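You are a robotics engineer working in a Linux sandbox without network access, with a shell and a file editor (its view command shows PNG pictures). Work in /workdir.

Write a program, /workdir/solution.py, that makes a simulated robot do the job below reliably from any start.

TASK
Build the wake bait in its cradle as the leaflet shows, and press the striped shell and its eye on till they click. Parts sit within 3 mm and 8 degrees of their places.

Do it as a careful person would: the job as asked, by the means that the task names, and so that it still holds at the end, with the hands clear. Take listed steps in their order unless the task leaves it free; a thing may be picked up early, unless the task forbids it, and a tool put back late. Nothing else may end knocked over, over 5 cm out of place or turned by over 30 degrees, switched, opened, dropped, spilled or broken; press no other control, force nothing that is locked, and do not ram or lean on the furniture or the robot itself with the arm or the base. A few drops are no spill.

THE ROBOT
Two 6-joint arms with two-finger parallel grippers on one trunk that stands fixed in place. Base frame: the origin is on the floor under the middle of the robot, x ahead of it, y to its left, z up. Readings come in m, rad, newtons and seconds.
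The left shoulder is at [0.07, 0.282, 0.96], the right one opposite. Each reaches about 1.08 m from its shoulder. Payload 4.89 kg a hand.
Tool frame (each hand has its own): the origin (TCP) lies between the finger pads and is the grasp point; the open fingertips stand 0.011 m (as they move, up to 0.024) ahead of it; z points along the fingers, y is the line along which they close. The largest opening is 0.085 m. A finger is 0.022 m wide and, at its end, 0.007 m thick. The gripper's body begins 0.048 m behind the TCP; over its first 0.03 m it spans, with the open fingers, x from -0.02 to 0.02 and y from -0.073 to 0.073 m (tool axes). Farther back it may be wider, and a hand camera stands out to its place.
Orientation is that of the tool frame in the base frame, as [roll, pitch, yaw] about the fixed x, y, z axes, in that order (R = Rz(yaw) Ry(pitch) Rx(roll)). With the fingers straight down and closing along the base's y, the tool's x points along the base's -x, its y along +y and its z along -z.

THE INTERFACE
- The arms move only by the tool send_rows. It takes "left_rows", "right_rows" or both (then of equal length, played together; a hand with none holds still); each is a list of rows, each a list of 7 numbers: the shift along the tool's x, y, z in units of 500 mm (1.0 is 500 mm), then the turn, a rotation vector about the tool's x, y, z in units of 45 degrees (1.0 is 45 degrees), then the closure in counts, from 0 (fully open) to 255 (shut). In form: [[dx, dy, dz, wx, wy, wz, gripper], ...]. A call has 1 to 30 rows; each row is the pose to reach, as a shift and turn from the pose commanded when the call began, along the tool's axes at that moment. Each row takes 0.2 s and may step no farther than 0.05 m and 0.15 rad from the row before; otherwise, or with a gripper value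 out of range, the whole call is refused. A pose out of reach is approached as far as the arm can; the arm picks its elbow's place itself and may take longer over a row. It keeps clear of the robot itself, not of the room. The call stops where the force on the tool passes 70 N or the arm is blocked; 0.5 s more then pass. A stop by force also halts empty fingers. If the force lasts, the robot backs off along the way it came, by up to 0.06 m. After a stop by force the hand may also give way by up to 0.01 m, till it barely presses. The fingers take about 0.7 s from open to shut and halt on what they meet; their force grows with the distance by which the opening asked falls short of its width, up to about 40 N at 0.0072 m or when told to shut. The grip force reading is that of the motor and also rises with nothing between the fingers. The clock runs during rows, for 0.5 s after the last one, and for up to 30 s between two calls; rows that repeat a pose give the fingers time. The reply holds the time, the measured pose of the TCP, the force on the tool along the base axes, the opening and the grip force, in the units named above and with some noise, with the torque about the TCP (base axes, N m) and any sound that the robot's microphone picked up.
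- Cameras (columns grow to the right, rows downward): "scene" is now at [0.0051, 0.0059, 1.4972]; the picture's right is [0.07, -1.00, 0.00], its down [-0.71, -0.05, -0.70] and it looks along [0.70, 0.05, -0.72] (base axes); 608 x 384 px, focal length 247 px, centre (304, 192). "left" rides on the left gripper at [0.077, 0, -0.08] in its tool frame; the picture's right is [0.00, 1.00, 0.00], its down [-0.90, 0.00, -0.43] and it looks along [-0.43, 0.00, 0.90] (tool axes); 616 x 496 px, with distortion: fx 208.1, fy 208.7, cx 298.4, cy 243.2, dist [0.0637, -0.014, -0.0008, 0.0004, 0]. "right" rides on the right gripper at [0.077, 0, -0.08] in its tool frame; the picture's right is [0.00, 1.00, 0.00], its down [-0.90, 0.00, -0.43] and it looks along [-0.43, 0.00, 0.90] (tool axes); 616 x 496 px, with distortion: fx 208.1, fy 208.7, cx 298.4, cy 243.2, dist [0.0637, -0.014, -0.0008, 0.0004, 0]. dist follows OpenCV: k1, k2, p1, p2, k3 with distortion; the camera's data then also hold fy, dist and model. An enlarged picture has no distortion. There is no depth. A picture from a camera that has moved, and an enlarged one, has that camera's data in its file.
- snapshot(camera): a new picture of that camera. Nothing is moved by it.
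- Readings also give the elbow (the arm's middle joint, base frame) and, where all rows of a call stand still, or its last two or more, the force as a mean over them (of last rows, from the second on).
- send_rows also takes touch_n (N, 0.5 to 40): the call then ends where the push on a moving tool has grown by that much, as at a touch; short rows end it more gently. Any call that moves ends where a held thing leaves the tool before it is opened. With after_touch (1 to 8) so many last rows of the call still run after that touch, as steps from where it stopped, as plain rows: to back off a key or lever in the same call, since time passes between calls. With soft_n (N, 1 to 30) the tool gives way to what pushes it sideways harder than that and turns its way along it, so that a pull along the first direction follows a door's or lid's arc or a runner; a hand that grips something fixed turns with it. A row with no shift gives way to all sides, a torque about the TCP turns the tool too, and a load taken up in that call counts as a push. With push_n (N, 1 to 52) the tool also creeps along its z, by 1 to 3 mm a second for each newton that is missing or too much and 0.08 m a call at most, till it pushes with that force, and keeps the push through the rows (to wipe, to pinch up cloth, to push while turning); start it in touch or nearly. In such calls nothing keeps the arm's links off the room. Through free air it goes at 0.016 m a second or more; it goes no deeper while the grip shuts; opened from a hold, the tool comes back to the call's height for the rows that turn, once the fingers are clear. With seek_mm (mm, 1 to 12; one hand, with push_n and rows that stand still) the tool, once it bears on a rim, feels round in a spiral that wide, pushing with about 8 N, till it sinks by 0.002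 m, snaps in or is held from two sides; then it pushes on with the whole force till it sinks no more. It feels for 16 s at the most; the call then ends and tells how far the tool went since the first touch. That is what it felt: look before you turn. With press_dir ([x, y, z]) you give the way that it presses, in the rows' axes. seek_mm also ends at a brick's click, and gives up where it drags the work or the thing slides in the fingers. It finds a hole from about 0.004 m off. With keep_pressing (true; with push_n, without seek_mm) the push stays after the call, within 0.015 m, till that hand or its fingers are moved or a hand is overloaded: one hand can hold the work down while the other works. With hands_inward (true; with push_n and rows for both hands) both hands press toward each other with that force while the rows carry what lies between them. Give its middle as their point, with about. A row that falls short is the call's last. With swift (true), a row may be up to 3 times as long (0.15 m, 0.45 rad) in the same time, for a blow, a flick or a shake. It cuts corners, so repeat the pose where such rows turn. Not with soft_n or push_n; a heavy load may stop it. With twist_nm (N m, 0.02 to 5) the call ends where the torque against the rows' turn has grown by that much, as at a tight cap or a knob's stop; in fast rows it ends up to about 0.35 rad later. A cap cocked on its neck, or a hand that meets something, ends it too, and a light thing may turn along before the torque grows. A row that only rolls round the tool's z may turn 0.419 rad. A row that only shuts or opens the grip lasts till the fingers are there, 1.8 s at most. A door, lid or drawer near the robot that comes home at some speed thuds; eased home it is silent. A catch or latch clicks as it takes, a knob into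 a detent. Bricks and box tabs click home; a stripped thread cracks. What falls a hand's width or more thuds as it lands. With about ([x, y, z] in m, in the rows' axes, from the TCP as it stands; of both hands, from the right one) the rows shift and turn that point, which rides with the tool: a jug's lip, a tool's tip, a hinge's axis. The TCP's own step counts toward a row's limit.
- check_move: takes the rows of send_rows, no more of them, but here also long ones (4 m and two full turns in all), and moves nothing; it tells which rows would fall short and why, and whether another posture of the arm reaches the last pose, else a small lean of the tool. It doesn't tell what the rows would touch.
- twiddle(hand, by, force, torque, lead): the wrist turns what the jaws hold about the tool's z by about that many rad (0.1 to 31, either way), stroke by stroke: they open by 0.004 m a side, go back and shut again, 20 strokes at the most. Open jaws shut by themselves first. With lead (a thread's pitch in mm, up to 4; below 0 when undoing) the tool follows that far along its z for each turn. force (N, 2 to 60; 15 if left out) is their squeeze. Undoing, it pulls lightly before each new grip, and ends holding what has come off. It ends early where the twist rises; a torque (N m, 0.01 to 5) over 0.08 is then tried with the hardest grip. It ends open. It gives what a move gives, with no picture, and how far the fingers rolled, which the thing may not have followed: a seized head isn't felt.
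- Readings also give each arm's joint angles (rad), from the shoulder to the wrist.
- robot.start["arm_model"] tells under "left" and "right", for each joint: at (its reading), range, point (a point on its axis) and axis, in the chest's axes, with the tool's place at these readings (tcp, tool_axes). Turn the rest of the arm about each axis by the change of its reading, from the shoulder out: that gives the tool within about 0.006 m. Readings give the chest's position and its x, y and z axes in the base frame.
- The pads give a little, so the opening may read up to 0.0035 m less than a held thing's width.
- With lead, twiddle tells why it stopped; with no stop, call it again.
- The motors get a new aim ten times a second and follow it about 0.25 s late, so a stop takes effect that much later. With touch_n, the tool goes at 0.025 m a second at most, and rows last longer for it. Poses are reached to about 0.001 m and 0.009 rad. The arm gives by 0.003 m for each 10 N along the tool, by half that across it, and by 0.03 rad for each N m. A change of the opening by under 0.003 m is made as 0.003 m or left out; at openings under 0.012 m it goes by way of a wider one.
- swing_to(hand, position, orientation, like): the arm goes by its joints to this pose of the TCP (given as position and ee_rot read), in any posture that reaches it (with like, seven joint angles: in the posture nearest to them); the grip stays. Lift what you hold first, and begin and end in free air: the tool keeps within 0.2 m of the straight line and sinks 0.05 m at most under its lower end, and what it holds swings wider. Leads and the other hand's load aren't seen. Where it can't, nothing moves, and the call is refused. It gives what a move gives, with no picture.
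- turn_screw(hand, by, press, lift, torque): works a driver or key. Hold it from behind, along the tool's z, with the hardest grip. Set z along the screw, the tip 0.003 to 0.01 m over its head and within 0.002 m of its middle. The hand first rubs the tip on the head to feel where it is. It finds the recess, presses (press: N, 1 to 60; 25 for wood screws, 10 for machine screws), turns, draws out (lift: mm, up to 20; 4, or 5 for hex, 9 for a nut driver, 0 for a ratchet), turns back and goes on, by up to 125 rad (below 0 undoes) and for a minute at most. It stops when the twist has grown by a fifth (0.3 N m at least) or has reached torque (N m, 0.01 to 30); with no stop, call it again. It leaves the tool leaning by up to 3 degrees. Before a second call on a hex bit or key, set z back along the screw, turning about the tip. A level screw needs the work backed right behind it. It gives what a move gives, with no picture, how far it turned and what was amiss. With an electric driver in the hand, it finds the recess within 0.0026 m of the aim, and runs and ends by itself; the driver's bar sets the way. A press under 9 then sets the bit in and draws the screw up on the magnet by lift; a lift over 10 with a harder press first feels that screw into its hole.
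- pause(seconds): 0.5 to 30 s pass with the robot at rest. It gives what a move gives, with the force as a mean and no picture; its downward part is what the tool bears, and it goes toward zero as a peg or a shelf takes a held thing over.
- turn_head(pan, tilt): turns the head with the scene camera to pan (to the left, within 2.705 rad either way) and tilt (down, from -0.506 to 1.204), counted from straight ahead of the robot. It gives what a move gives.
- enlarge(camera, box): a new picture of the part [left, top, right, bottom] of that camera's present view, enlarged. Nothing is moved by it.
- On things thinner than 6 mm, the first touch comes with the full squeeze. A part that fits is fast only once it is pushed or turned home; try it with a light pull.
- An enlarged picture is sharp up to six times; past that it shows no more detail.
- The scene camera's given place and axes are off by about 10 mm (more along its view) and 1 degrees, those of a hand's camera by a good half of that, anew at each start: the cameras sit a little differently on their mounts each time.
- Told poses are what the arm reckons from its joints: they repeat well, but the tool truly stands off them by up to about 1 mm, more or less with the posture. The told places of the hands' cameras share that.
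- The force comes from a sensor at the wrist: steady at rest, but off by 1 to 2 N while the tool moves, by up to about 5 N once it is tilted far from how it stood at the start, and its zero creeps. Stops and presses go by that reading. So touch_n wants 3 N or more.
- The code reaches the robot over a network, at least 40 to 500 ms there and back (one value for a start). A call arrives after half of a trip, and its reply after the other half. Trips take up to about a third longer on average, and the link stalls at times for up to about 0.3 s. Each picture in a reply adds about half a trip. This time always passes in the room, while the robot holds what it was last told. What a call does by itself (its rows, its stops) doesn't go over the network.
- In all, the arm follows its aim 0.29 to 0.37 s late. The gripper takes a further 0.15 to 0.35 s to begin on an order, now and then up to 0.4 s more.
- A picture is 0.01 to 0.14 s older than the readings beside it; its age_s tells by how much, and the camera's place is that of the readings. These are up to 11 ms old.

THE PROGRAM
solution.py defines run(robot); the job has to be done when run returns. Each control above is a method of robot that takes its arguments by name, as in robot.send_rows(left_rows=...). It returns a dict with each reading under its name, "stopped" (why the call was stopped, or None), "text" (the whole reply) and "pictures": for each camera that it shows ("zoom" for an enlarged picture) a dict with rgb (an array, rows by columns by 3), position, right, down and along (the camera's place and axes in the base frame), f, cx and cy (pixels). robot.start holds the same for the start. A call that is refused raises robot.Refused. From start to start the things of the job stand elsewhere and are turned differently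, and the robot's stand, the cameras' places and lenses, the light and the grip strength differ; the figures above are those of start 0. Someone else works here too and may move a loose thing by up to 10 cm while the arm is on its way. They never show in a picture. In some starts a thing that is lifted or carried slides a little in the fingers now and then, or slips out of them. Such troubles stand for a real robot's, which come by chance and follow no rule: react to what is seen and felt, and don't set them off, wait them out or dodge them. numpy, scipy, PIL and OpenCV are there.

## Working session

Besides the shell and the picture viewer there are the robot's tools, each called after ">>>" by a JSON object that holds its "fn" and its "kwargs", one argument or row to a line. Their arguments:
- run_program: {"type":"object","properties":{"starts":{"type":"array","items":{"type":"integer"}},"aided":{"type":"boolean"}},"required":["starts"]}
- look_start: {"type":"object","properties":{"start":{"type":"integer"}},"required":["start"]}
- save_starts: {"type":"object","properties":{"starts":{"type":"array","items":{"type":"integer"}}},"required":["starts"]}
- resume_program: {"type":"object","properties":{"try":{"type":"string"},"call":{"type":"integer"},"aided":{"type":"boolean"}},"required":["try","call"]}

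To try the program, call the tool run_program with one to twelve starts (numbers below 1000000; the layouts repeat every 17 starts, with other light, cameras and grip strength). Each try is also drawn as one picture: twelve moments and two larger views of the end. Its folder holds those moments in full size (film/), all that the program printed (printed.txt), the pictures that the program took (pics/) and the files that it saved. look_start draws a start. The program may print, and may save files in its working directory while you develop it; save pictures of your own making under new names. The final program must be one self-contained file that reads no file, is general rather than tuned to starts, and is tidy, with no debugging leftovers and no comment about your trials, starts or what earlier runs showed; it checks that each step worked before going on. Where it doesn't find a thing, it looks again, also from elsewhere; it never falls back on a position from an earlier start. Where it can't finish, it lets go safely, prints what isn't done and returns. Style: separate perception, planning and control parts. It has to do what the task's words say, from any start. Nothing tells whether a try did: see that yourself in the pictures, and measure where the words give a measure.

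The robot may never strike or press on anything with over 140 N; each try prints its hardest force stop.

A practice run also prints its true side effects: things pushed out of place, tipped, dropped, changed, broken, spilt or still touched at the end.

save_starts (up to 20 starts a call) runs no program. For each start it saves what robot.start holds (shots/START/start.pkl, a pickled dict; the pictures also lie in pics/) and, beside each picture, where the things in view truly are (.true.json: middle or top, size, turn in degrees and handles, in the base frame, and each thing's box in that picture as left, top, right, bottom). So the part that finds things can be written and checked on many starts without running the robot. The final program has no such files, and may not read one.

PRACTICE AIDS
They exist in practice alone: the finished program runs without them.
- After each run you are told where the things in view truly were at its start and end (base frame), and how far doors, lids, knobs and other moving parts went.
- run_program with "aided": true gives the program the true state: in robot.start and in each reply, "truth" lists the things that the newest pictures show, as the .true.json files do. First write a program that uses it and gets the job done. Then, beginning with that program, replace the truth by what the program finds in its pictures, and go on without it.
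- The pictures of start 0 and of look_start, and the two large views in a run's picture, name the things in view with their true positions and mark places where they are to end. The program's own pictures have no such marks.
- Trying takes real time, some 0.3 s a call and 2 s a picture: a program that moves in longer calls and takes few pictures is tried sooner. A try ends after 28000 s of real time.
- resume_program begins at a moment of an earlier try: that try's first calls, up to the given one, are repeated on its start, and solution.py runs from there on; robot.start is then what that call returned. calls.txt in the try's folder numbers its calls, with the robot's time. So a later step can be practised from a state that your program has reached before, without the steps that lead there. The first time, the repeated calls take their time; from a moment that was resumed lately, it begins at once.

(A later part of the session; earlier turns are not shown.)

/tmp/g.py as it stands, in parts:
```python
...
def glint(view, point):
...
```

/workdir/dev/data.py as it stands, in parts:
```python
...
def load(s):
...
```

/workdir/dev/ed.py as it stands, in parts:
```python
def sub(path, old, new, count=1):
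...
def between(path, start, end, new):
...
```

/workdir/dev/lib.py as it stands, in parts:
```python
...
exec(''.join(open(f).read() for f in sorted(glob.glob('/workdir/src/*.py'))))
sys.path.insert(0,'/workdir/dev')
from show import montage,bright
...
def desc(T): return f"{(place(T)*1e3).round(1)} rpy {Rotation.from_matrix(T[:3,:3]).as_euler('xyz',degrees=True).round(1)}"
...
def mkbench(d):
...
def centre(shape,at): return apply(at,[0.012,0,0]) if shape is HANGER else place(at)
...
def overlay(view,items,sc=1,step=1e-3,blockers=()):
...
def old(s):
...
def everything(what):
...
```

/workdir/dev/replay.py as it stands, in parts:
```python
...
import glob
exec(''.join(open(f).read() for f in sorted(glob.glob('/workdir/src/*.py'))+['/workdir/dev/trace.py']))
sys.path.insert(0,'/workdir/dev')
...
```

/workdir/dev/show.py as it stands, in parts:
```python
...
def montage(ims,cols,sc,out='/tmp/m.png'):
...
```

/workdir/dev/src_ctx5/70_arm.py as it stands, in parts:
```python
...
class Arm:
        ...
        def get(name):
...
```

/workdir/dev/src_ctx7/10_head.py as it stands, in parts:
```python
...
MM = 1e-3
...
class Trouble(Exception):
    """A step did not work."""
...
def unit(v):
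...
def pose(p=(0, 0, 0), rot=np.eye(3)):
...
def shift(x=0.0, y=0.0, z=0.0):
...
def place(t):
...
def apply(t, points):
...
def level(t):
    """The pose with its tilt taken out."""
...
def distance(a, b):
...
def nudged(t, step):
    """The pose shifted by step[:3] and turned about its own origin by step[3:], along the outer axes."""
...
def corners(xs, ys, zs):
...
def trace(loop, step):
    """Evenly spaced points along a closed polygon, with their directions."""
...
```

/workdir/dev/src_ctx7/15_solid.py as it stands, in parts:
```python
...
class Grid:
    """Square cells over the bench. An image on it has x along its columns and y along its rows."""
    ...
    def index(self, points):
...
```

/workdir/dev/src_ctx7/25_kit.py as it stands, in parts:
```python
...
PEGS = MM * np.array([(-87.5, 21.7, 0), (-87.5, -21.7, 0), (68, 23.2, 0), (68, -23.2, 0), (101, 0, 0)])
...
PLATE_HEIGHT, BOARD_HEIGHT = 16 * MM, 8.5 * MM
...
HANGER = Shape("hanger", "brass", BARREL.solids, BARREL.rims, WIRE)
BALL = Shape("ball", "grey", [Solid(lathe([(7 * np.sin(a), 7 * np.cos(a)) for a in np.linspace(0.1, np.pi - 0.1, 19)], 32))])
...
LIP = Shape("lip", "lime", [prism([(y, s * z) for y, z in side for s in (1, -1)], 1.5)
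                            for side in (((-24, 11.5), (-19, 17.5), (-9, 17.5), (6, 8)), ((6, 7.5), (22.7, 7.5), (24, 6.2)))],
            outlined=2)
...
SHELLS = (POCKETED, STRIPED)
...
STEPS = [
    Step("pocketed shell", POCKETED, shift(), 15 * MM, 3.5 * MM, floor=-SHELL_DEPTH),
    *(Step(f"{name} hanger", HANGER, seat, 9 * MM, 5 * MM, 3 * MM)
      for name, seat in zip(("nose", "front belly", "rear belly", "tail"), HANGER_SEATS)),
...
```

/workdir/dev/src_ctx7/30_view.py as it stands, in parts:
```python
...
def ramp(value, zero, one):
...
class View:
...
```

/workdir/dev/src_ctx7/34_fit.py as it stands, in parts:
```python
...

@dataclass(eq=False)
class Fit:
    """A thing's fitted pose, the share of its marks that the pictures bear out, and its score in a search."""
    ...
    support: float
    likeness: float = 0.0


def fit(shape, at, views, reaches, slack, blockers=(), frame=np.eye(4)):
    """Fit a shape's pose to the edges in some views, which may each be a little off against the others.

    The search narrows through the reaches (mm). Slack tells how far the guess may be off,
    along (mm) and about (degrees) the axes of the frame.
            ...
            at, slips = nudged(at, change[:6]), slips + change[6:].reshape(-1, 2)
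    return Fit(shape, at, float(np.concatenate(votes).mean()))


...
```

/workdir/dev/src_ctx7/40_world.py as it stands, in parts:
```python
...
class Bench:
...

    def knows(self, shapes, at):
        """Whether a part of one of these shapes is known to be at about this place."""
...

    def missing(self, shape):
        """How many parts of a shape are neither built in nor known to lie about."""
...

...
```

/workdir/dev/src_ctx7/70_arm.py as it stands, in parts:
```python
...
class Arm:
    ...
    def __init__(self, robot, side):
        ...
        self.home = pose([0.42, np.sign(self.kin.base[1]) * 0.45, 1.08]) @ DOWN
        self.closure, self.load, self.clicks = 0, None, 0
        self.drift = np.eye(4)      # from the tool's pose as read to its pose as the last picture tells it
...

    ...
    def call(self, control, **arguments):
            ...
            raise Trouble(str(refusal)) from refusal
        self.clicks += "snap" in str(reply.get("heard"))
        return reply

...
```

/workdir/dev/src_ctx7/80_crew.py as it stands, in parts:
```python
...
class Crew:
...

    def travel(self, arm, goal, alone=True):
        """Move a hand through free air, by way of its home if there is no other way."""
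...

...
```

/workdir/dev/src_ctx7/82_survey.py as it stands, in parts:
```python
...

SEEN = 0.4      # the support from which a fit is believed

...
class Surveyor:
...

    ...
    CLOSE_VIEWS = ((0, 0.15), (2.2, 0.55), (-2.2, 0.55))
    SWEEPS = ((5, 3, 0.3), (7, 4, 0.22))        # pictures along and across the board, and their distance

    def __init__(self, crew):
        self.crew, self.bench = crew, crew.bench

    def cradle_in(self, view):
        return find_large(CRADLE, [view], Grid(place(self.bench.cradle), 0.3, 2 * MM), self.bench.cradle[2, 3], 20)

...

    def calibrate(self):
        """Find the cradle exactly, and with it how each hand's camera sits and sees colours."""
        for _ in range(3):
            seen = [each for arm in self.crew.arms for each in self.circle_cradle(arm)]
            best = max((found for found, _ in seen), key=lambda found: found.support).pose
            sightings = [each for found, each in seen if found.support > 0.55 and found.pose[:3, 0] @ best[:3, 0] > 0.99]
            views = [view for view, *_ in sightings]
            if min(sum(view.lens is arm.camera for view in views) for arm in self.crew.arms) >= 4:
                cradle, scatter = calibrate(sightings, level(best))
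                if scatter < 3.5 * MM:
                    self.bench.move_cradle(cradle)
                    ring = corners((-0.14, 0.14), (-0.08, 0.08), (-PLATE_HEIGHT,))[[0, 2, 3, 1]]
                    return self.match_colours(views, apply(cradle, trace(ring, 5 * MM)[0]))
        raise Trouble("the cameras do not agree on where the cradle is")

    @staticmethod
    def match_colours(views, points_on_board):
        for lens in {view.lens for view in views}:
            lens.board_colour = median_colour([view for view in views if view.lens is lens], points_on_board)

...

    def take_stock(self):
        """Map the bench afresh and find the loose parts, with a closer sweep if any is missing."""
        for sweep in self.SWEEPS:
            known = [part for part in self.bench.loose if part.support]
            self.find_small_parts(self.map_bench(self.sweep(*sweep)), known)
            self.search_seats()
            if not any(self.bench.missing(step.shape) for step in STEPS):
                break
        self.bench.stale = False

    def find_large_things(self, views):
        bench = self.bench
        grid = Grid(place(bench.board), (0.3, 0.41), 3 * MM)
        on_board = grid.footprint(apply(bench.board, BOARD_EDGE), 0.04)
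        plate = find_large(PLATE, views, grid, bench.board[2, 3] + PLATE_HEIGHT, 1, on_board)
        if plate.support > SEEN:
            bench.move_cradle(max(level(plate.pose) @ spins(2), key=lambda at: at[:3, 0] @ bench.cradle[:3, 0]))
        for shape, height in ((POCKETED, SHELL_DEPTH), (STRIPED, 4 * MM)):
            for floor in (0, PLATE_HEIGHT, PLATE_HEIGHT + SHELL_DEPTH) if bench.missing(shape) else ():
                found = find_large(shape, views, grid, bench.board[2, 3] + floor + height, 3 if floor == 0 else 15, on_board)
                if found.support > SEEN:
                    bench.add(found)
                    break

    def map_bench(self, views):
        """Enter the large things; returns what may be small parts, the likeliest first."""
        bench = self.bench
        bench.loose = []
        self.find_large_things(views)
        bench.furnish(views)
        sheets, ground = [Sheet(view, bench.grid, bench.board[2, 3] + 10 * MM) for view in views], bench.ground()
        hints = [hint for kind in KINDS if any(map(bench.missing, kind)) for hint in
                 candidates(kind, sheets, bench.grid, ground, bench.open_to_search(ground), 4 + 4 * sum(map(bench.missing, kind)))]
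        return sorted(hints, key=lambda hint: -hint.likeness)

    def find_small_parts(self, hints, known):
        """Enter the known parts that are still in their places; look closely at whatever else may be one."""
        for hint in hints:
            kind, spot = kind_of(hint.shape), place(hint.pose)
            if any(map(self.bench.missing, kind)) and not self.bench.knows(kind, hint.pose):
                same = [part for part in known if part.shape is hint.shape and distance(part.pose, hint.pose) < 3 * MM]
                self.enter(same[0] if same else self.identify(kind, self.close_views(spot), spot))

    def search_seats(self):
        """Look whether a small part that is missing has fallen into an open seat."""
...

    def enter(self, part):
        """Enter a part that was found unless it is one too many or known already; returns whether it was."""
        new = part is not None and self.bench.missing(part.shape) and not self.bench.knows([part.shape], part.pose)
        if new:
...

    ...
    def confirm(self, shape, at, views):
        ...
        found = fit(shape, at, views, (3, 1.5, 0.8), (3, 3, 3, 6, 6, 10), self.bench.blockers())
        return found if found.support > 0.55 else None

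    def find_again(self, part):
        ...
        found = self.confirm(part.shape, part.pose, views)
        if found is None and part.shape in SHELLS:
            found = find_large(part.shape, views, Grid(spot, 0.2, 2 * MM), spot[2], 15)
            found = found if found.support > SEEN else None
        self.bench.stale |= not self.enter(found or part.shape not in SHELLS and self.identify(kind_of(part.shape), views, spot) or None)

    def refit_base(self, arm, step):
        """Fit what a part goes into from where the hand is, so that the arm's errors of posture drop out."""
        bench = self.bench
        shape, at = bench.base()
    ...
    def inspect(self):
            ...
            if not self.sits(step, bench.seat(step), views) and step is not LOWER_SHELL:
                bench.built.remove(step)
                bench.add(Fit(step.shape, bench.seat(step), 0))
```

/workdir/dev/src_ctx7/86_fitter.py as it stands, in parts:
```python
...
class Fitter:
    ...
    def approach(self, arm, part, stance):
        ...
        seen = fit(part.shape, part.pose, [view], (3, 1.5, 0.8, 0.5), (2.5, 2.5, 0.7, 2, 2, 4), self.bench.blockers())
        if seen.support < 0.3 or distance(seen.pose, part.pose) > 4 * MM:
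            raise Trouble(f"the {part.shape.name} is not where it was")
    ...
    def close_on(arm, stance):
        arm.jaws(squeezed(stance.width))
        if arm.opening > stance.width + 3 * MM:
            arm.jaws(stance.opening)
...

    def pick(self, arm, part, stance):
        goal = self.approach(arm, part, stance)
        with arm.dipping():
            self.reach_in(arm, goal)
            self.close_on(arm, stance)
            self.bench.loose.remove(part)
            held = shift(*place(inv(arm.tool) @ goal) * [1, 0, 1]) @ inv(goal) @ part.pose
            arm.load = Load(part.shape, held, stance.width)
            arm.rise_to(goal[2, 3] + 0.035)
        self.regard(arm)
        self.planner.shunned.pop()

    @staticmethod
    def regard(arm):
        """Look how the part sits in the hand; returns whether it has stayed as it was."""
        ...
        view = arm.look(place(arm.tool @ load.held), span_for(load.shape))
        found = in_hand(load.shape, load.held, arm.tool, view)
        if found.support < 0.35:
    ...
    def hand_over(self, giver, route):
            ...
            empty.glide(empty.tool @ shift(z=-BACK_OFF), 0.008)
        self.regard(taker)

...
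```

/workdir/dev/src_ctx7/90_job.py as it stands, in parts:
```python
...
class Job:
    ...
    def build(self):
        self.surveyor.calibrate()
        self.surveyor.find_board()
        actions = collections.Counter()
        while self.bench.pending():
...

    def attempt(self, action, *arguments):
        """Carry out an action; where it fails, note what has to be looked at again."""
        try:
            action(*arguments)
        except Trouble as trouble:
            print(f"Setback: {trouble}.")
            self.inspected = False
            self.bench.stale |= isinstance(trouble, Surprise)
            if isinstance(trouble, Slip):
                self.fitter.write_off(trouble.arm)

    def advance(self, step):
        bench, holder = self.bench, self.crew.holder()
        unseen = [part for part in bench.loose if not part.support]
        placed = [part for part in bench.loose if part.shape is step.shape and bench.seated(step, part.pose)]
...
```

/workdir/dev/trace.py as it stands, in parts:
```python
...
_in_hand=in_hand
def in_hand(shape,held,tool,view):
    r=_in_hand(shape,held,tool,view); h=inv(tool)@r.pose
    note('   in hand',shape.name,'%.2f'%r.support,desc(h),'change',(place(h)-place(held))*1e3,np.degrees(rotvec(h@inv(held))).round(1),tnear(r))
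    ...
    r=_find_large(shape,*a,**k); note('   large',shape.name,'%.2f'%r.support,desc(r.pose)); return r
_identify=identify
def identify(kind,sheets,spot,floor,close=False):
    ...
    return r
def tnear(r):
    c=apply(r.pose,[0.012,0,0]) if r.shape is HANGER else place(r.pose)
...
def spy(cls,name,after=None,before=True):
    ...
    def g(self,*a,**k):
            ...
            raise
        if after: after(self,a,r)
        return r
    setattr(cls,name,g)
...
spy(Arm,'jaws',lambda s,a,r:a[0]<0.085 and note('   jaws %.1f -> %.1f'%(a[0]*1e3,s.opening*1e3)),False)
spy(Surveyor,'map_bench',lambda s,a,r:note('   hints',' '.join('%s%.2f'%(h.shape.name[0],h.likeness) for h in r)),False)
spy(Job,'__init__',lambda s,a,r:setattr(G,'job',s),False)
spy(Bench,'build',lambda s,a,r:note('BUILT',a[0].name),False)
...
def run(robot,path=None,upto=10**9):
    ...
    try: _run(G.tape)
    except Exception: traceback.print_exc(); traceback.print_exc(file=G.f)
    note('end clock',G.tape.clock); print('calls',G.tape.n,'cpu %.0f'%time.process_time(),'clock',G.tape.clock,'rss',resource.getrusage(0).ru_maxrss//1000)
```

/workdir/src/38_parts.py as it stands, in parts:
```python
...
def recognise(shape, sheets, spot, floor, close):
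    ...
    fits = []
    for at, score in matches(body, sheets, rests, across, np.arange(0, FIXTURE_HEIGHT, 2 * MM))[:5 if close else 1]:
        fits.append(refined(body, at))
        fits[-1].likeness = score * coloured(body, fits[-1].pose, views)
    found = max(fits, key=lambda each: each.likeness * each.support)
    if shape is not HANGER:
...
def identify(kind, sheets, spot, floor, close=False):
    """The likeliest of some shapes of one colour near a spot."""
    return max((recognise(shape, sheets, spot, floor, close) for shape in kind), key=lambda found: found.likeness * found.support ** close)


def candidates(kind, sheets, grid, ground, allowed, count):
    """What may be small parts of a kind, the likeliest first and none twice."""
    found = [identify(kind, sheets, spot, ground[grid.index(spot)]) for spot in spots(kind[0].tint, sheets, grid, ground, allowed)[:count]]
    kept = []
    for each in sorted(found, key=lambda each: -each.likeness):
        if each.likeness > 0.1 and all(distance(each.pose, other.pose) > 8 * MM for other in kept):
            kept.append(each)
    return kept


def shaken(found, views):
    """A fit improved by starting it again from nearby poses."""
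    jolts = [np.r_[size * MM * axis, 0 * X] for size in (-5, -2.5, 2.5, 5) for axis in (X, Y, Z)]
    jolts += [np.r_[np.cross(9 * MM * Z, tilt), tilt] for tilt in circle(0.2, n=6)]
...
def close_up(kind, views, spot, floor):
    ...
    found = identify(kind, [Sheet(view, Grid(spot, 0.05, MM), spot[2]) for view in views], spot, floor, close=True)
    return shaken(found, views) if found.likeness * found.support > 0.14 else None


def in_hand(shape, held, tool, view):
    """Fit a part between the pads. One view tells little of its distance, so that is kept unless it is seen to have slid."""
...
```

```bash
cd /workdir; cat > /tmp/e.py <<'EOF'
import sys; sys.path.insert(0,'/workdir/dev')
from ed import *
# glint
sub('src/34_fit.py','''@dataclass(eq=False)
class Fit:''','''def glint(view, point):
    """How far a small bright spot stands out near a point (0 to 1). It tells a steel ball from an empty pocket."""
    n = np.arange(-20, 21) * 0.35 * MM
    patch = sample(view.soft, view.project(point) + np.stack(np.meshgrid(n, n), -1) / view.pixel_size(point))
    disc = cv2.getStructuringElement(cv2.MORPH_ELLIPSE, (17, 17))
    peaks = cv2.morphologyEx(blur(np.log(patch.mean(2) + 10), 1), cv2.MORPH_TOPHAT, disc)
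    return ramp(peaks[np.hypot(n, n[:, None]) < 4.5 * MM].max(), 0.15, 0.4)


@dataclass(eq=False)
class Fit:''')
sub('src/34_fit.py','''    likeness: float = 0.0

''','''    likeness: float = 0.0

    @property
    def promise(self):
        return self.likeness * self.support

''')
sub('src/34_fit.py','''    return Fit(shape, at, float(np.concatenate(votes).mean()))
''','''    shine = np.median([glint(view, place(at)) for _, view, *_ in clues]) if shape is BALL else 1
    return Fit(shape, at, float(np.concatenate(votes).mean() * shine))
''')
# parts
sub('src/38_parts.py','max(fits, key=lambda each: each.likeness * each.support)','max(fits, key=lambda each: each.promise)')
sub('src/38_parts.py','key=lambda found: found.likeness * found.support ** close)','key=lambda found: found.promise)')
between('src/38_parts.py','def candidates(','def shaken','''def candidates(kind, sheets, grid, ground, allowed):
    """What may be small parts of a kind, none twice."""
    found = [identify(kind, sheets, spot, ground[grid.index(spot)]) for spot in spots(kind[0].tint, sheets, grid, ground, allowed)[:150]]
    kept = []
    for each in sorted(found, key=lambda each: -each.promise):
        if each.promise > 0.04 and all(distance(each.pose, other.pose) > 8 * MM for other in kept):
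            kept.append(each)
    return kept


''')
sub('src/38_parts.py','if found.likeness * found.support > 0.14 else None','if found.promise > 0.12 else None')
between('src/38_parts.py','def in_hand(',None,'''def in_hand(shape, held, tool, view, depth_slack):
    """Fit a part between the pads. One view tells its distance only by its size, so that has a slack (mm) of its own."""
    at, pad_axis = tool @ held, tool[:3, 1]
    across = unit(np.cross(pad_axis, place(at) - view.origin))
    frame, roll = pose(rot=np.c_[across, pad_axis, np.cross(across, pad_axis)]), 5 if shape is HANGER else 1.5

    def fitted(slide, tilt, slack):
        guess = nudged(at, np.r_[slide * MM * across, tilt * min(0.3, 7 * MM / shape.size) * pad_axis])
        return fit(shape, guess, [view], (2.4, 1.2, 0.6, 0.3), (2, 0.7, slack, roll, 5, roll), frame=frame)

    kept = fitted(0, 0, 0.3 if shape is LIP else depth_slack)
    slid = max((fitted(slide, tilt, 3) for slide in (0, -3.5, 3.5, -7, 7) for tilt in (0, -1, 1)), key=lambda each: each.support)
    return kept if abs((place(kept.pose) - place(at)) @ across) < MM and kept.support > slid.support - 0.12 else slid


''')
# bench
between('src/40_world.py','    def knows(','    def missing','''    def occupied(self, at):
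        """Whether a known small part or a peg of the cradle takes up this place."""
        places = [place(where) for shape, where in self.things()[1:] if shape not in SHELLS]
        return np.linalg.norm([*places, *apply(self.cradle, PEGS + 8 * MM * Z)] - place(at), axis=1).min() < 9.5 * MM

''')
# surveyor
sub('src/82_survey.py','SEEN = 0.4      # the support from which a fit is believed','SEEN, SURE = 0.4, 0.6       # the supports from which a fit is believed where a thing is expected, and anywhere')
sub('src/82_survey.py','''        self.crew, self.bench = crew, crew.bench

    def cradle_in''','''        self.crew, self.bench = crew, crew.bench
        self.decoys = []        # poses at which a close look showed no part

    def cradle_in''')
between('src/82_survey.py','    def calibrate(self):','    @staticmethod','''    def calibrate(self):
        """Find the cradle exactly, and with it how each hand's camera sits and sees colours."""
        seen = [each for arm in self.crew.arms for each in self.circle_cradle(arm)]
        best = max((found for found, _ in seen), key=lambda found: found.support).pose
        sightings = [each for found, each in seen if found.support > 0.55 and found.pose[:3, 0] @ best[:3, 0] > 0.99]
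        views = [view for view, *_ in sightings]
        if min(sum(view.lens is arm.camera for view in views) for arm in self.crew.arms) < 4:
            raise Trouble("the hands' cameras do not see the cradle well")
        cradle, scatter = calibrate(sightings, level(best))
        if scatter > 3.5 * MM:
            for arm in self.crew.arms:
                arm.camera.correction = np.eye(4)
            raise Trouble("the pictures do not agree on where the cradle is")
        self.bench.move_cradle(cradle)
        ring = corners((-0.14, 0.14), (-0.08, 0.08), (-PLATE_HEIGHT,))[[0, 2, 3, 1]]
        self.match_colours(views, apply(cradle, trace(ring, 5 * MM)[0]))

''')
between('src/82_survey.py','    def take_stock(self):','    def find_large_things','''    def take_stock(self):
        """Map the bench afresh and find the loose parts, with a closer sweep if any is missing.

        A doubtful find is taken only where there is no other part for the next step.
        """
        bench, doubtful = self.bench, []
        for sweep in self.SWEEPS:
            known = [part for part in bench.loose if part.support > SURE]
            doubtful += self.find_small_parts(self.map_bench(self.sweep(*sweep)), known)
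            self.search_seats()
            if not any(bench.missing(step.shape) for step in STEPS):
                break
        for part in sorted(doubtful, key=self.prospect, reverse=True):
            if part.shape is bench.pending()[0].shape and all(other.shape is not part.shape for other in bench.loose):
                self.enter(part)
        bench.stale = False

    def prospect(self, find):
        """The promise of a find, which fades with each close look there that was in vain."""
        return find.promise * 0.6 ** sum(distance(find.pose, decoy) < 9 * MM for decoy in self.decoys)

''')
between('src/82_survey.py','''        hints = [hint for kind in KINDS''','    def search_seats','''        allowed = bench.open_to_search(ground)
        hints = [hint for kind in KINDS if any(map(bench.missing, kind)) for hint in candidates(kind, sheets, bench.grid, ground, allowed)]
        return sorted(hints, key=self.prospect, reverse=True)

    def find_small_parts(self, hints, known):
        """Enter the known parts that are still in their places and look closely at the other hints; returns the doubtful finds."""
        misses = []
        for hint in hints:
            kind, spot = kind_of(hint.shape), place(hint.pose)
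            if self.bench.occupied(hint.pose) or not any(map(self.bench.missing, kind)):
                continue
            same = [part for part in known if part.shape in kind and distance(part.pose, hint.pose) < 3.5 * MM]
            if same:
                self.enter(same[0])
            elif len(misses) < self.VAIN_LOOKS:
                found = self.identify(kind, self.close_views(spot), spot)
                if not (found and found.support > SURE and self.enter(found)):
                    misses.append(found)
                    self.decoys.append(hint.pose)
        return [found for found in misses if found and found.support > SEEN]

''')
sub('src/82_survey.py','''pictures along and across the board, and their distance
''','''pictures along and across the board, and their distance
    VAIN_LOOKS = 7                              # close looks that may find nothing, for each sweep
''')
sub('src/82_survey.py','''self.bench.missing(part.shape) and not self.bench.knows([part.shape], part.pose)''','''self.bench.missing(part.shape) and (part.shape in SHELLS or not self.bench.occupied(part.pose))''')
sub('src/82_survey.py','return found if found.support > 0.55 else None','return found if found.support > SURE else None')
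between('src/82_survey.py','''        if found is None and part.shape in SHELLS:''','    def refit_base','''        if found is None and part.shape in SHELLS:
            found = find_large(part.shape, views, Grid(spot, 0.2, 2 * MM), spot[2], 15)
        elif found is None:
            found = self.identify(kind_of(part.shape), views, spot)
        if not (found and found.support > SURE and self.enter(found)):
            self.bench.stale = True

''')
# fitter
between('src/86_fitter.py','''        if arm.opening > stance.width + 3 * MM:''','    def pick','''        narrowest = (stance.width + max(squeezed(stance.width), 0)) / 2
        if not narrowest < arm.opening < stance.width + 3 * MM:
            amiss = "nothing" if arm.opening <= narrowest else "something too wide"
            arm.jaws(stance.opening)
            raise Trouble(f"the {arm.side} hand closed on {amiss}")

''')
sub('src/86_fitter.py','def regard(arm):','def regard(arm, depth_slack=1.0):')
sub('src/86_fitter.py','in_hand(load.shape, load.held, arm.tool, view)','in_hand(load.shape, load.held, arm.tool, view, depth_slack)')
sub('src/86_fitter.py','self.regard(taker)','self.regard(taker, depth_slack=3)')
sub('src/86_fitter.py','if seen.support < 0.3 or','if seen.support < SEEN or')
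between('src/86_fitter.py','''        with arm.dipping():
            arm.glide(shift(z=6 * MM) @ tool)''',None,'''        with arm.dipping():
            arm.glide(shift(z=6 * MM) @ tool)
            for newtons in self.PUSHES if arm.lower(11 * MM, MM) else ():
                arm.push(newtons)
                if self.crew.heard_click():
                    return self.bench.clicked.append(step)
        self.bench.doubt(step)
        raise Trouble(f"the {step.name} does not click")


''')
sub('src/40_world.py','''    def occupied(''','''    def doubt(self, step):
        """Take a part that was built in for a loose one that has to be looked at."""
        self.built.remove(step)
        self.add(Fit(step.shape, self.seat(step), 0))

    def occupied(''')
sub('src/82_survey.py','''                bench.built.remove(step)
                bench.add(Fit(step.shape, bench.seat(step), 0))
''','''                bench.doubt(step)
''')
sub('src/70_arm.py','self.closure, self.load, self.clicks = 0, None, 0','self.closure, self.load, self.heard = 0, None, ""')
sub('src/70_arm.py','self.clicks += "snap" in str(reply.get("heard"))','self.heard += str(reply.get("heard") or "")')
sub('src/80_crew.py','''    def travel(''','''    def heard_click(self):
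        """Whether something has snapped in since this was last asked."""
        clicked = any("snap" in arm.heard for arm in self.arms)
        for arm in self.arms:
            arm.heard = ""
        return clicked

    def travel(''')
# job
sub('src/90_job.py','''        self.surveyor.calibrate()
        self.surveyor.find_board()
''','''        for preparation in (self.surveyor.calibrate, self.surveyor.find_board):
            if not any(self.attempt(preparation) for _ in range(4)):
                raise Trouble("the bench cannot be made out")
''')
between('src/90_job.py','    def attempt(','    def advance','''    def attempt(self, action, *arguments):
        """Carry out an action and return whether it worked; where it fails, note what has to be looked at again."""
        try:
            action(*arguments)
            return True
        except (Trouble, ValueError) as trouble:
            print(f"Setback: {trouble}.")
            self.inspected = False
            self.bench.stale |= isinstance(trouble, (Surprise, ValueError))
            if isinstance(trouble, Slip):
                self.fitter.write_off(trouble.arm)
            return False

''')
sub('dev/trace.py','''def in_hand(shape,held,tool,view):
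    r=_in_hand(shape,held,tool,view)''','''def in_hand(shape,held,tool,view,*a):
    r=_in_hand(shape,held,tool,view,*a)''')
sub('dev/trace.py','''            raise
        if after''','''            raise
        except Exception:
            if before: note('!! EXC',name,traceback.format_exc())
            raise
        if after''')
between('dev/trace.py','_identify=identify','def tnear','''_close_up=close_up
def close_up(kind,views,spot,floor):
    r=_close_up(kind,views,spot,floor)
    note('   close',(spot*1e3).round(),*(['%s %.2f/%.2f=%.3f %s'%(r.shape.name,r.likeness,r.support,r.promise,desc(r.pose)),tnear(r)] if r else [kind[0].name,'nothing']))
    return r
''')
sub('dev/trace.py',"'%s%.2f'%(h.shape.name[0],h.likeness) for h in r)","'%s%.2f'%(h.shape.name[0],h.promise) for h in r[:30])")
sub('dev/trace.py',"spy(Job,'__init__'","""_adv=Job.advance
def _adv2(s,st):
    try: _adv(s,st)
    except Trouble as e:
        if 'no hand' in str(e) or 'there is no' in str(e): note('!!',e)
        raise
    except Exception: note('!! EXC',traceback.format_exc()); raise
Job.advance=_adv2
spy(Job,'__init__'""")
EOF
python3 /tmp/e.py; grep -n "knows\|clicks" src/*.py dev/trace.py dev/record.py; cat > /tmp/s.py <<'EOF'
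exec(open('/workdir/dev/lib.py').read())
part=int(sys.argv[1])
for k,r in enumerate(everything(['sweep'])):
    if k%2!=part: continue
    b=mkbench(r['after']); b.loose=[p for p in b.loose if p.shape in SHELLS]; V=r['views']; t0=time.time()
    sheets,ground=[Sheet(v,b.grid,b.board[2,3]+10*MM) for v in V],b.ground(); al=b.open_to_search(ground)
    H=sorted([h for kind in KINDS for h in candidates(kind,sheets,b.grid,ground,al) if not b.occupied(h.pose)],key=lambda h:-h.promise)
    T=[t for t in r['truth'] if any(n in t['name'] for n in('slug','rattle','hanger','eye','lip')) and t['centre'][2]<0.775]
    def hit(h,t): return np.linalg.norm((centre(h.shape,h.pose)-t['centre'])[:2])<(0.025 if h.shape is HANGER else 0.009) and any(s.name in t['name'] for s in kind_of(h.shape))
    lost=[(t['name'],t['centre']) for t in T if not any(hit(h,t) for h in H)]
    last=max(i for i,h in enumerate(H) if any(hit(h,t) for t in T))
    print(r['run'],r['n'],len(H),'%.0fs'%(time.time()-t0),'lost',lost,'\n    ',' '.join('%s%.2f'%(h.shape.name[0].upper() if any(hit(h,t) for t in T) else h.shape.name[0],h.promise) for h in H[:last+4]),flush=True)
EOF
export OMP_NUM_THREADS=1; (python3 /tmp/s.py 0 > /tmp/s0.txt 2>&1 & python3 /tmp/s.py 1 > /tmp/s1.txt 2>&1; wait); cat /tmp/s0.txt /tmp/s1.txt
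```

```text
src/86_fitter.py:168:        """Press a part home with the shut fingertips, harder and harder until it clicks."""
Still running in the background as job /tmp/bash_jobs.1000/7d76c4f07946 (pid 9198).
```

```bash
cat /tmp/s0.txt /tmp/s1.txt | cut -c1-420
```

```text
old0 0 51 57s lost [] 
     E0.49 H0.46 H0.45 H0.43 H0.42 B0.32 S0.31 S0.29 B0.27 L0.27 S0.24 s0.21 s0.20 S0.19 b0.15 b0.15 s0.14 S0.14 b0.11 s0.11 s0.10
old3 0 43 56s lost [] 
     H0.51 H0.40 E0.39 H0.37 H0.33 S0.30 S0.30 B0.25 s0.25 S0.23 S0.23 s0.21 s0.16 s0.15 L0.15 s0.13 s0.11 s0.10 s0.10 S0.09 s0.08 s0.08 s0.07
old6 0 52 66s lost [] 
     H0.45 E0.37 B0.34 B0.34 L0.32 H0.32 H0.30 S0.29 S0.29 S0.28 H0.26 S0.24 s0.18 b0.17 s0.13
old8 0 53 56s lost [] 
     H0.43 H0.42 H0.42 E0.42 H0.40 S0.32 S0.31 B0.28 S0.26 B0.24 S0.24 L0.23 s0.19 s0.15 s0.14 s0.13 s0.11 b0.10 s0.09 s0.09 b0.08 s0.07 s0.07 S0.07 s0.07 s0.07 s0.07
old11 0 48 60s lost [] 
     H0.47 H0.43 H0.41 E0.38 B0.32 H0.30 B0.28 S0.28 S0.25 B0.25 L0.24 s0.21 s0.19 s0.18 s0.11 b0.11 s0.10 s0.09 b0.08 S0.08 s0.08 s0.07 b0.07 H0.07 s0.06 s0.06 s0.06 s0.06 s0.05 s0.05 s0.05 s0.05 s0.05 s0.05 S0.05 s0.05 s0.05 s0.05
old16 0 38 53s lost [('diving lip', [0.83, -0.22, 0.768])] 
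     H0.39 H0.36 E0.35 B0.32 B0.31 B0.30 h0.25 H0.22 S0.21 S0.21 S0.21 b0.17 s0.16 b0.14
027_start2 71 42 61s lost [] 
     E0.46 H0.46 H0.45 H0.37 B0.37 S0.36 S0.35 B0.35 H0.32 B0.32 L0.31 S0.30 s0.20 s0.18 s0.17 b0.14 s0.13 s0.13 s0.12 b0.12 s0.10 b0.09 b0.08 s0.07 s0.07 s0.07 s0.07 s0.07 s0.07 l0.06 b0.06 s0.06 l0.06 S0.05 b0.05 s0.05 s0.05
027_start4 309 45 77s lost [] 
     E0.50 B0.39 B0.32 B0.30 L0.27 S0.24 s0.23 S0.22 s0.22 s0.16 b0.15 s0.14 s0.14 s0.12 S0.12 s0.11 s0.10 h0.10
027_start4 489 37 87s lost [] 
     E0.51 B0.35 B0.31 B0.27 S0.25 L0.21 s0.20 s0.19 s0.16
027_start4 664 40 88s lost [] 
     E0.50 B0.31 B0.28 L0.27 B0.26 S0.26 s0.24 s0.21 h0.18
old2 0 54 60s lost [] 
     H0.50 E0.41 H0.41 B0.39 H0.38 S0.34 S0.33 S0.32 B0.32 B0.29 L0.27 H0.25 b0.15 b0.15 s0.14 b0.14 s0.13 s0.11 b0.11 s0.11 l0.10 s0.10 s0.10 s0.09 s0.09 s0.09 s0.08 s0.07 s0.07 s0.07 s0.07 s0.07 s0.06 S0.06 s0.06 l0.06 s0.06
old5 0 55 73s lost [] 
     H0.45 H0.44 H0.42 B0.35 H0.35 B0.34 L0.31 E0.29 S0.29 B0.28 S0.27 S0.26 s0.22 s0.19 s0.17
old7 0 49 65s lost [] 
     E0.51 H0.47 H0.45 H0.43 H0.34 S0.33 S0.32 L0.31 B0.28 B0.26 B0.26 S0.25 b0.18 s0.17 s0.17
old10 0 56 56s lost [] 
     H0.47 H0.45 h0.42 E0.41 H0.38 S0.33 S0.31 S0.29 S0.27 s0.27 L0.26 B0.26 B0.25 s0.23 s0.17 s0.16
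old13 0 52 58s lost [] 
     H0.45 H0.40 H0.40 B0.39 B0.37 H0.36 E0.35 S0.33 S0.30 B0.26 L0.26 s0.24 s0.18 s0.18 B0.16 b0.14 s0.13 S0.12 s0.12 s0.10 s0.09
027_start10 70 44 57s lost [] 
     H0.46 E0.42 H0.41 H0.41 H0.34 B0.33 S0.32 S0.31 S0.30 S0.27 L0.26 B0.25 s0.20 s0.18 s0.17
027_start4 71 53 59s lost [] 
     E0.50 H0.45 H0.45 H0.42 B0.35 B0.35 S0.31 B0.29 H0.26 S0.24 L0.24 s0.22 b0.18 b0.17 s0.17 s0.15 s0.15 s0.14 H0.12 b0.11 S0.11 S0.11 s0.10 s0.10 s0.09
027_start4 387 41 88s lost [] 
     E0.52 S0.30 B0.28 S0.28 s0.26 S0.26 s0.25 S0.20 s0.19 s0.19 s0.18 L0.18 s0.12 s0.10 s0.09
027_start4 620 33 86s lost [] 
     E0.56 B0.42 B0.30 B0.28 S0.24 L0.17 s0.16 s0.16 s0.15 S0.15 s0.12 h0.12 s0.11
027_start4 724 43 80s lost [] 
     E0.50 B0.28 L0.27 B0.26 B0.26 s0.20 S0.18 s0.18 s0.15 s0.15
```

```bash
cd /workdir; cat > /tmp/l2.py <<'EOF'
exec(open('/workdir/dev/lib.py').read())
r=old(16)[0]
b=mkbench(r['after']); b.loose=[p for p in b.loose if p.shape in SHELLS]; V=r['views']; t0=time.time()
sheets,ground=[Sheet(v,b.grid,b.board[2,3]+10*MM) for v in V],b.ground(); al=b.open_to_search(ground)
print('sheets',time.time()-t0)
for kind in KINDS:
    t0=time.time(); S=spots(kind[0].tint,sheets,b.grid,ground,al); t1=time.time()
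    F=[identify(kind,sheets,s,ground[b.grid.index(s)]) for s in S[:6]]
    print(kind[0].name,len(S),'%.1f %.2f'%(t1-t0,(time.time()-t1)/len(F)))
    if kind[0] is LIP:
        for s,f in zip(S,F): print(s*1e3,'%.2f %.2f'%(f.likeness,f.support),desc(f.pose))
        ims=[]
        for v in V:
            if v.sees(S[0][None])[0]:
                im=overlay(v,[(LIP,F[0].pose)],sc=3); u=(v.project(S[0])*3).astype(int).clip([200,200],[616*3-200,496*3-200]); ims.append(im[u[1]-200:u[1]+200,u[0]-200:u[0]+200])
        montage(ims,4,1)
EOF
python3 /tmp/l2.py
```

```text
sheets 0.35280609130859375
hanger 6 2.1 0.40
eye 1 0.7 0.48
lip 24 0.7 1.72
[ 822.93 -222.16  773.58] 0.04 0.58 [ 830.  -216.1  767.7] rpy [  6.6   1.8 -89. ]
[1016.93  -81.16  770.58] 0.04 0.47 [1017.3  -85.5  764.7] rpy [ -2.6   2.8 160.6]
[1009.93 -105.16  770.58] 0.02 0.39 [1008.5 -115.8  772.3] rpy [ -1.1   2.3 161. ]
[1005.93 -120.16  767.58] 0.00 0.50 [1005.7 -134.3  768.9] rpy [  2.5   2.4 169.6]
[1001.93 -141.16  764.58] 0.02 0.51 [1004.1 -153.1  765.7] rpy [  0.8  -3.4 170.8]
[ 758.93 -380.16  764.58] 0.00 0.45 [ 764.3 -396.7  762.7] rpy [-4.1 -0.9 -0.7]
slug 110 0.7 0.16
```

View /tmp/m.png

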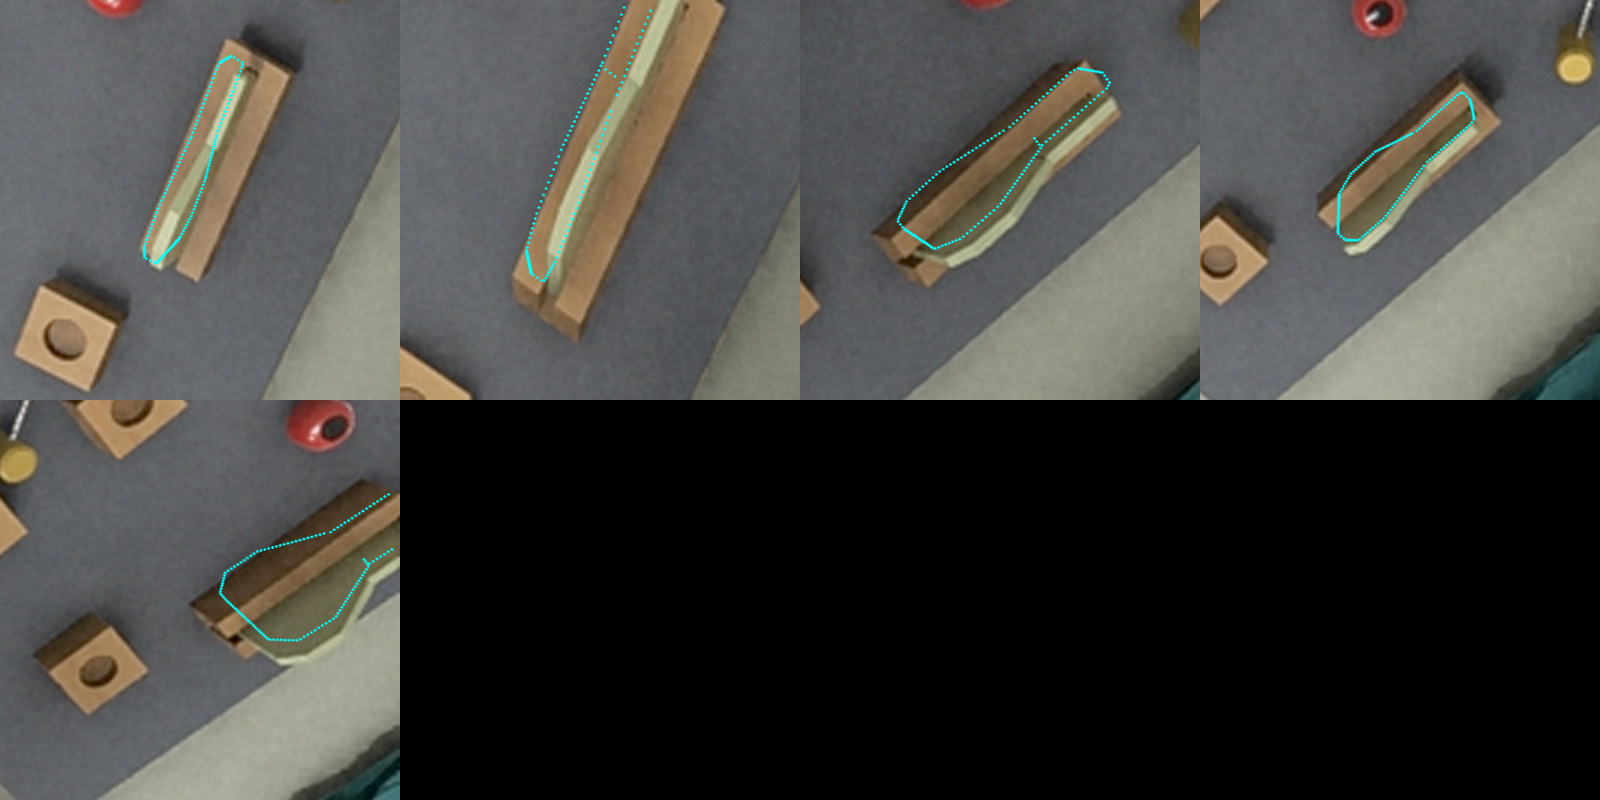

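```bash
cd /workdir; cat > /tmp/e.py <<'EOF'
import sys; sys.path.insert(0,'/workdir/dev')
from ed import *
between('src/38_parts.py','def candidates(','def shaken','''def candidates(kind, sheets, grid, ground, allowed, count):
    """What may be small parts of a kind, none twice. The clearest spots keep some promise even where nothing fits them well."""
    found, kept = [], []
    for rank, spot in enumerate(spots(kind[0].tint, sheets, grid, ground, allowed)[:count]):
        found.append(identify(kind, sheets, spot, ground[grid.index(spot)]))
        found[-1].likeness = max(found[-1].likeness, 0.6 / (2 + rank))
    for each in sorted(found, key=lambda each: -each.promise):
        if each.promise > 0.03 and all(distance(each.pose, other.pose) > 8 * MM for other in kept):
            kept.append(each)
    return kept


''')
sub('src/38_parts.py','''np.arange(0, FIXTURE_HEIGHT, 2 * MM))[:5 if close else 1]''','''np.arange(0, FIXTURE_HEIGHT, 2 * MM))[:5 if close else 3]''')
between('src/82_survey.py','''        for sweep in self.SWEEPS:''','''        for part in sorted(doubtful''','''        for sweep in self.SWEEPS:
            known = [part for part in bench.loose if part.support > SURE]
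            sheets = self.map_bench(self.sweep(*sweep))
            for depth, patience in self.SEARCHES:
                doubtful += self.find_small_parts(self.hints(sheets, depth), known, patience)
            self.search_seats()
            if not any(bench.missing(step.shape) for step in STEPS):
                break
''')
between('src/82_survey.py','''    def map_bench(''','''        misses = []''','''    def map_bench(self, views):
        """Enter the large things; returns the views laid onto the bench."""
        bench = self.bench
        bench.loose = []
        self.find_large_things(views)
        bench.furnish(views)
        return [Sheet(view, bench.grid, bench.board[2, 3] + 10 * MM) for view in views]

    def hints(self, sheets, depth):
        """What may be the small parts that are missing, the likeliest first; depth is the count of spots tried for each."""
        bench, ground = self.bench, self.bench.ground()
        allowed = bench.open_to_search(ground)
        counts = {kind: depth * sum(map(bench.missing, kind)) for kind in KINDS}
        hints = [hint for kind in KINDS if counts[kind] for hint in candidates(kind, sheets, bench.grid, ground, allowed, counts[kind])]
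        return sorted(hints, key=self.prospect, reverse=True)

    def find_small_parts(self, hints, known, patience):
        """Enter the known parts that are still in their places and look closely at the other hints; returns the doubtful finds."""
''')
sub('src/82_survey.py','len(misses) < self.VAIN_LOOKS','len(misses) < patience')
sub('src/82_survey.py','''    VAIN_LOOKS = 7                              # close looks that may find nothing, for each sweep
''','''    SEARCHES = ((4, 2), (150, 6))               # spots tried for each missing part, and close looks that may be in vain
''')
sub('dev/trace.py',"spy(Surveyor,'map_bench',","spy(Surveyor,'hints',")
sub('dev/trace.py',"lambda s,a,r:note('   hints'","lambda s,a,r:r and note('   hints'")
EOF
python3 /tmp/e.py; python3 dev/build.py dev/trace.py dev/record.py; python3 -c "import ast;ast.parse(open('solution.py').read())"; ls dev/resume.txt; sed -n 95,175p src/82_survey.py
```

```text
        A doubtful find is taken only where there is no other part for the next step.
        """
        bench, doubtful = self.bench, []
        for sweep in self.SWEEPS:
            known = [part for part in bench.loose if part.support > SURE]
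            sheets = self.map_bench(self.sweep(*sweep))
            for depth, patience in self.SEARCHES:
                doubtful += self.find_small_parts(self.hints(sheets, depth), known, patience)
            self.search_seats()
            if not any(bench.missing(step.shape) for step in STEPS):
                break
        for part in sorted(doubtful, key=self.prospect, reverse=True):
            if part.shape is bench.pending()[0].shape and all(other.shape is not part.shape for other in bench.loose):
                self.enter(part)
        bench.stale = False

    def prospect(self, find):
        """The promise of a find, which fades with each close look there that was in vain."""
        return find.promise * 0.6 ** sum(distance(find.pose, decoy) < 9 * MM for decoy in self.decoys)

    def find_large_things(self, views):
        bench = self.bench
        grid = Grid(place(bench.board), (0.3, 0.41), 3 * MM)
        on_board = grid.footprint(apply(bench.board, BOARD_EDGE), 0.04)
        plate = find_large(PLATE, views, grid, bench.board[2, 3] + PLATE_HEIGHT, 1, on_board)
        if plate.support > SEEN:
            bench.move_cradle(max(level(plate.pose) @ spins(2), key=lambda at: at[:3, 0] @ bench.cradle[:3, 0]))
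        for shape, height in ((POCKETED, SHELL_DEPTH), (STRIPED, 4 * MM)):
            for floor in (0, PLATE_HEIGHT, PLATE_HEIGHT + SHELL_DEPTH) if bench.missing(shape) else ():
                found = find_large(shape, views, grid, bench.board[2, 3] + floor + height, 3 if floor == 0 else 15, on_board)
                if found.support > SEEN:
                    bench.add(found)
                    break

    def map_bench(self, views):
        """Enter the large things; returns the views laid onto the bench."""
        bench = self.bench
        bench.loose = []
        self.find_large_things(views)
        bench.furnish(views)
        return [Sheet(view, bench.grid, bench.board[2, 3] + 10 * MM) for view in views]

    def hints(self, sheets, depth):
        """What may be the small parts that are missing, the likeliest first; depth is the count of spots tried for each."""
        bench, ground = self.bench, self.bench.ground()
        allowed = bench.open_to_search(ground)
        counts = {kind: depth * sum(map(bench.missing, kind)) for kind in KINDS}
        hints = [hint for kind in KINDS if counts[kind] for hint in candidates(kind, sheets, bench.grid, ground, allowed, counts[kind])]
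        return sorted(hints, key=self.prospect, reverse=True)

    def find_small_parts(self, hints, known, patience):
        """Enter the known parts that are still in their places and look closely at the other hints; returns the doubtful finds."""
        misses = []
        for hint in hints:
            kind, spot = kind_of(hint.shape), place(hint.pose)
            if self.bench.occupied(hint.pose) or not any(map(self.bench.missing, kind)):
                continue
            same = [part for part in known if part.shape in kind and distance(part.pose, hint.pose) < 3.5 * MM]
            if same:
                self.enter(same[0])
            elif len(misses) < patience:
                found = self.identify(kind, self.close_views(spot), spot)
                if not (found and found.support > SURE and self.enter(found)):
                    misses.append(found)
                    self.decoys.append(hint.pose)
        return [found for found in misses if found and found.support > SEEN]

    def search_seats(self):
        """Look whether a small part that is missing has fallen into an open seat."""
        bench = self.bench
        for step in bench.pending() if LOWER_SHELL in bench.built else ():
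            if step.shape is bench.pending()[0].shape and step.shape not in SHELLS and bench.missing(step.shape):
                self.enter(self.confirm(step.shape, bench.seat(step), self.close_views(place(bench.seat(step)))))

    def enter(self, part):
        """Enter a part that was found unless it is one too many or known already; returns whether it was."""
        new = part is not None and self.bench.missing(part.shape) and (part.shape in SHELLS or not self.bench.occupied(part.pose))
        if new:
            self.bench.add(part)
        return newls: cannot access 'dev/resume.txt': No such file or directory
```

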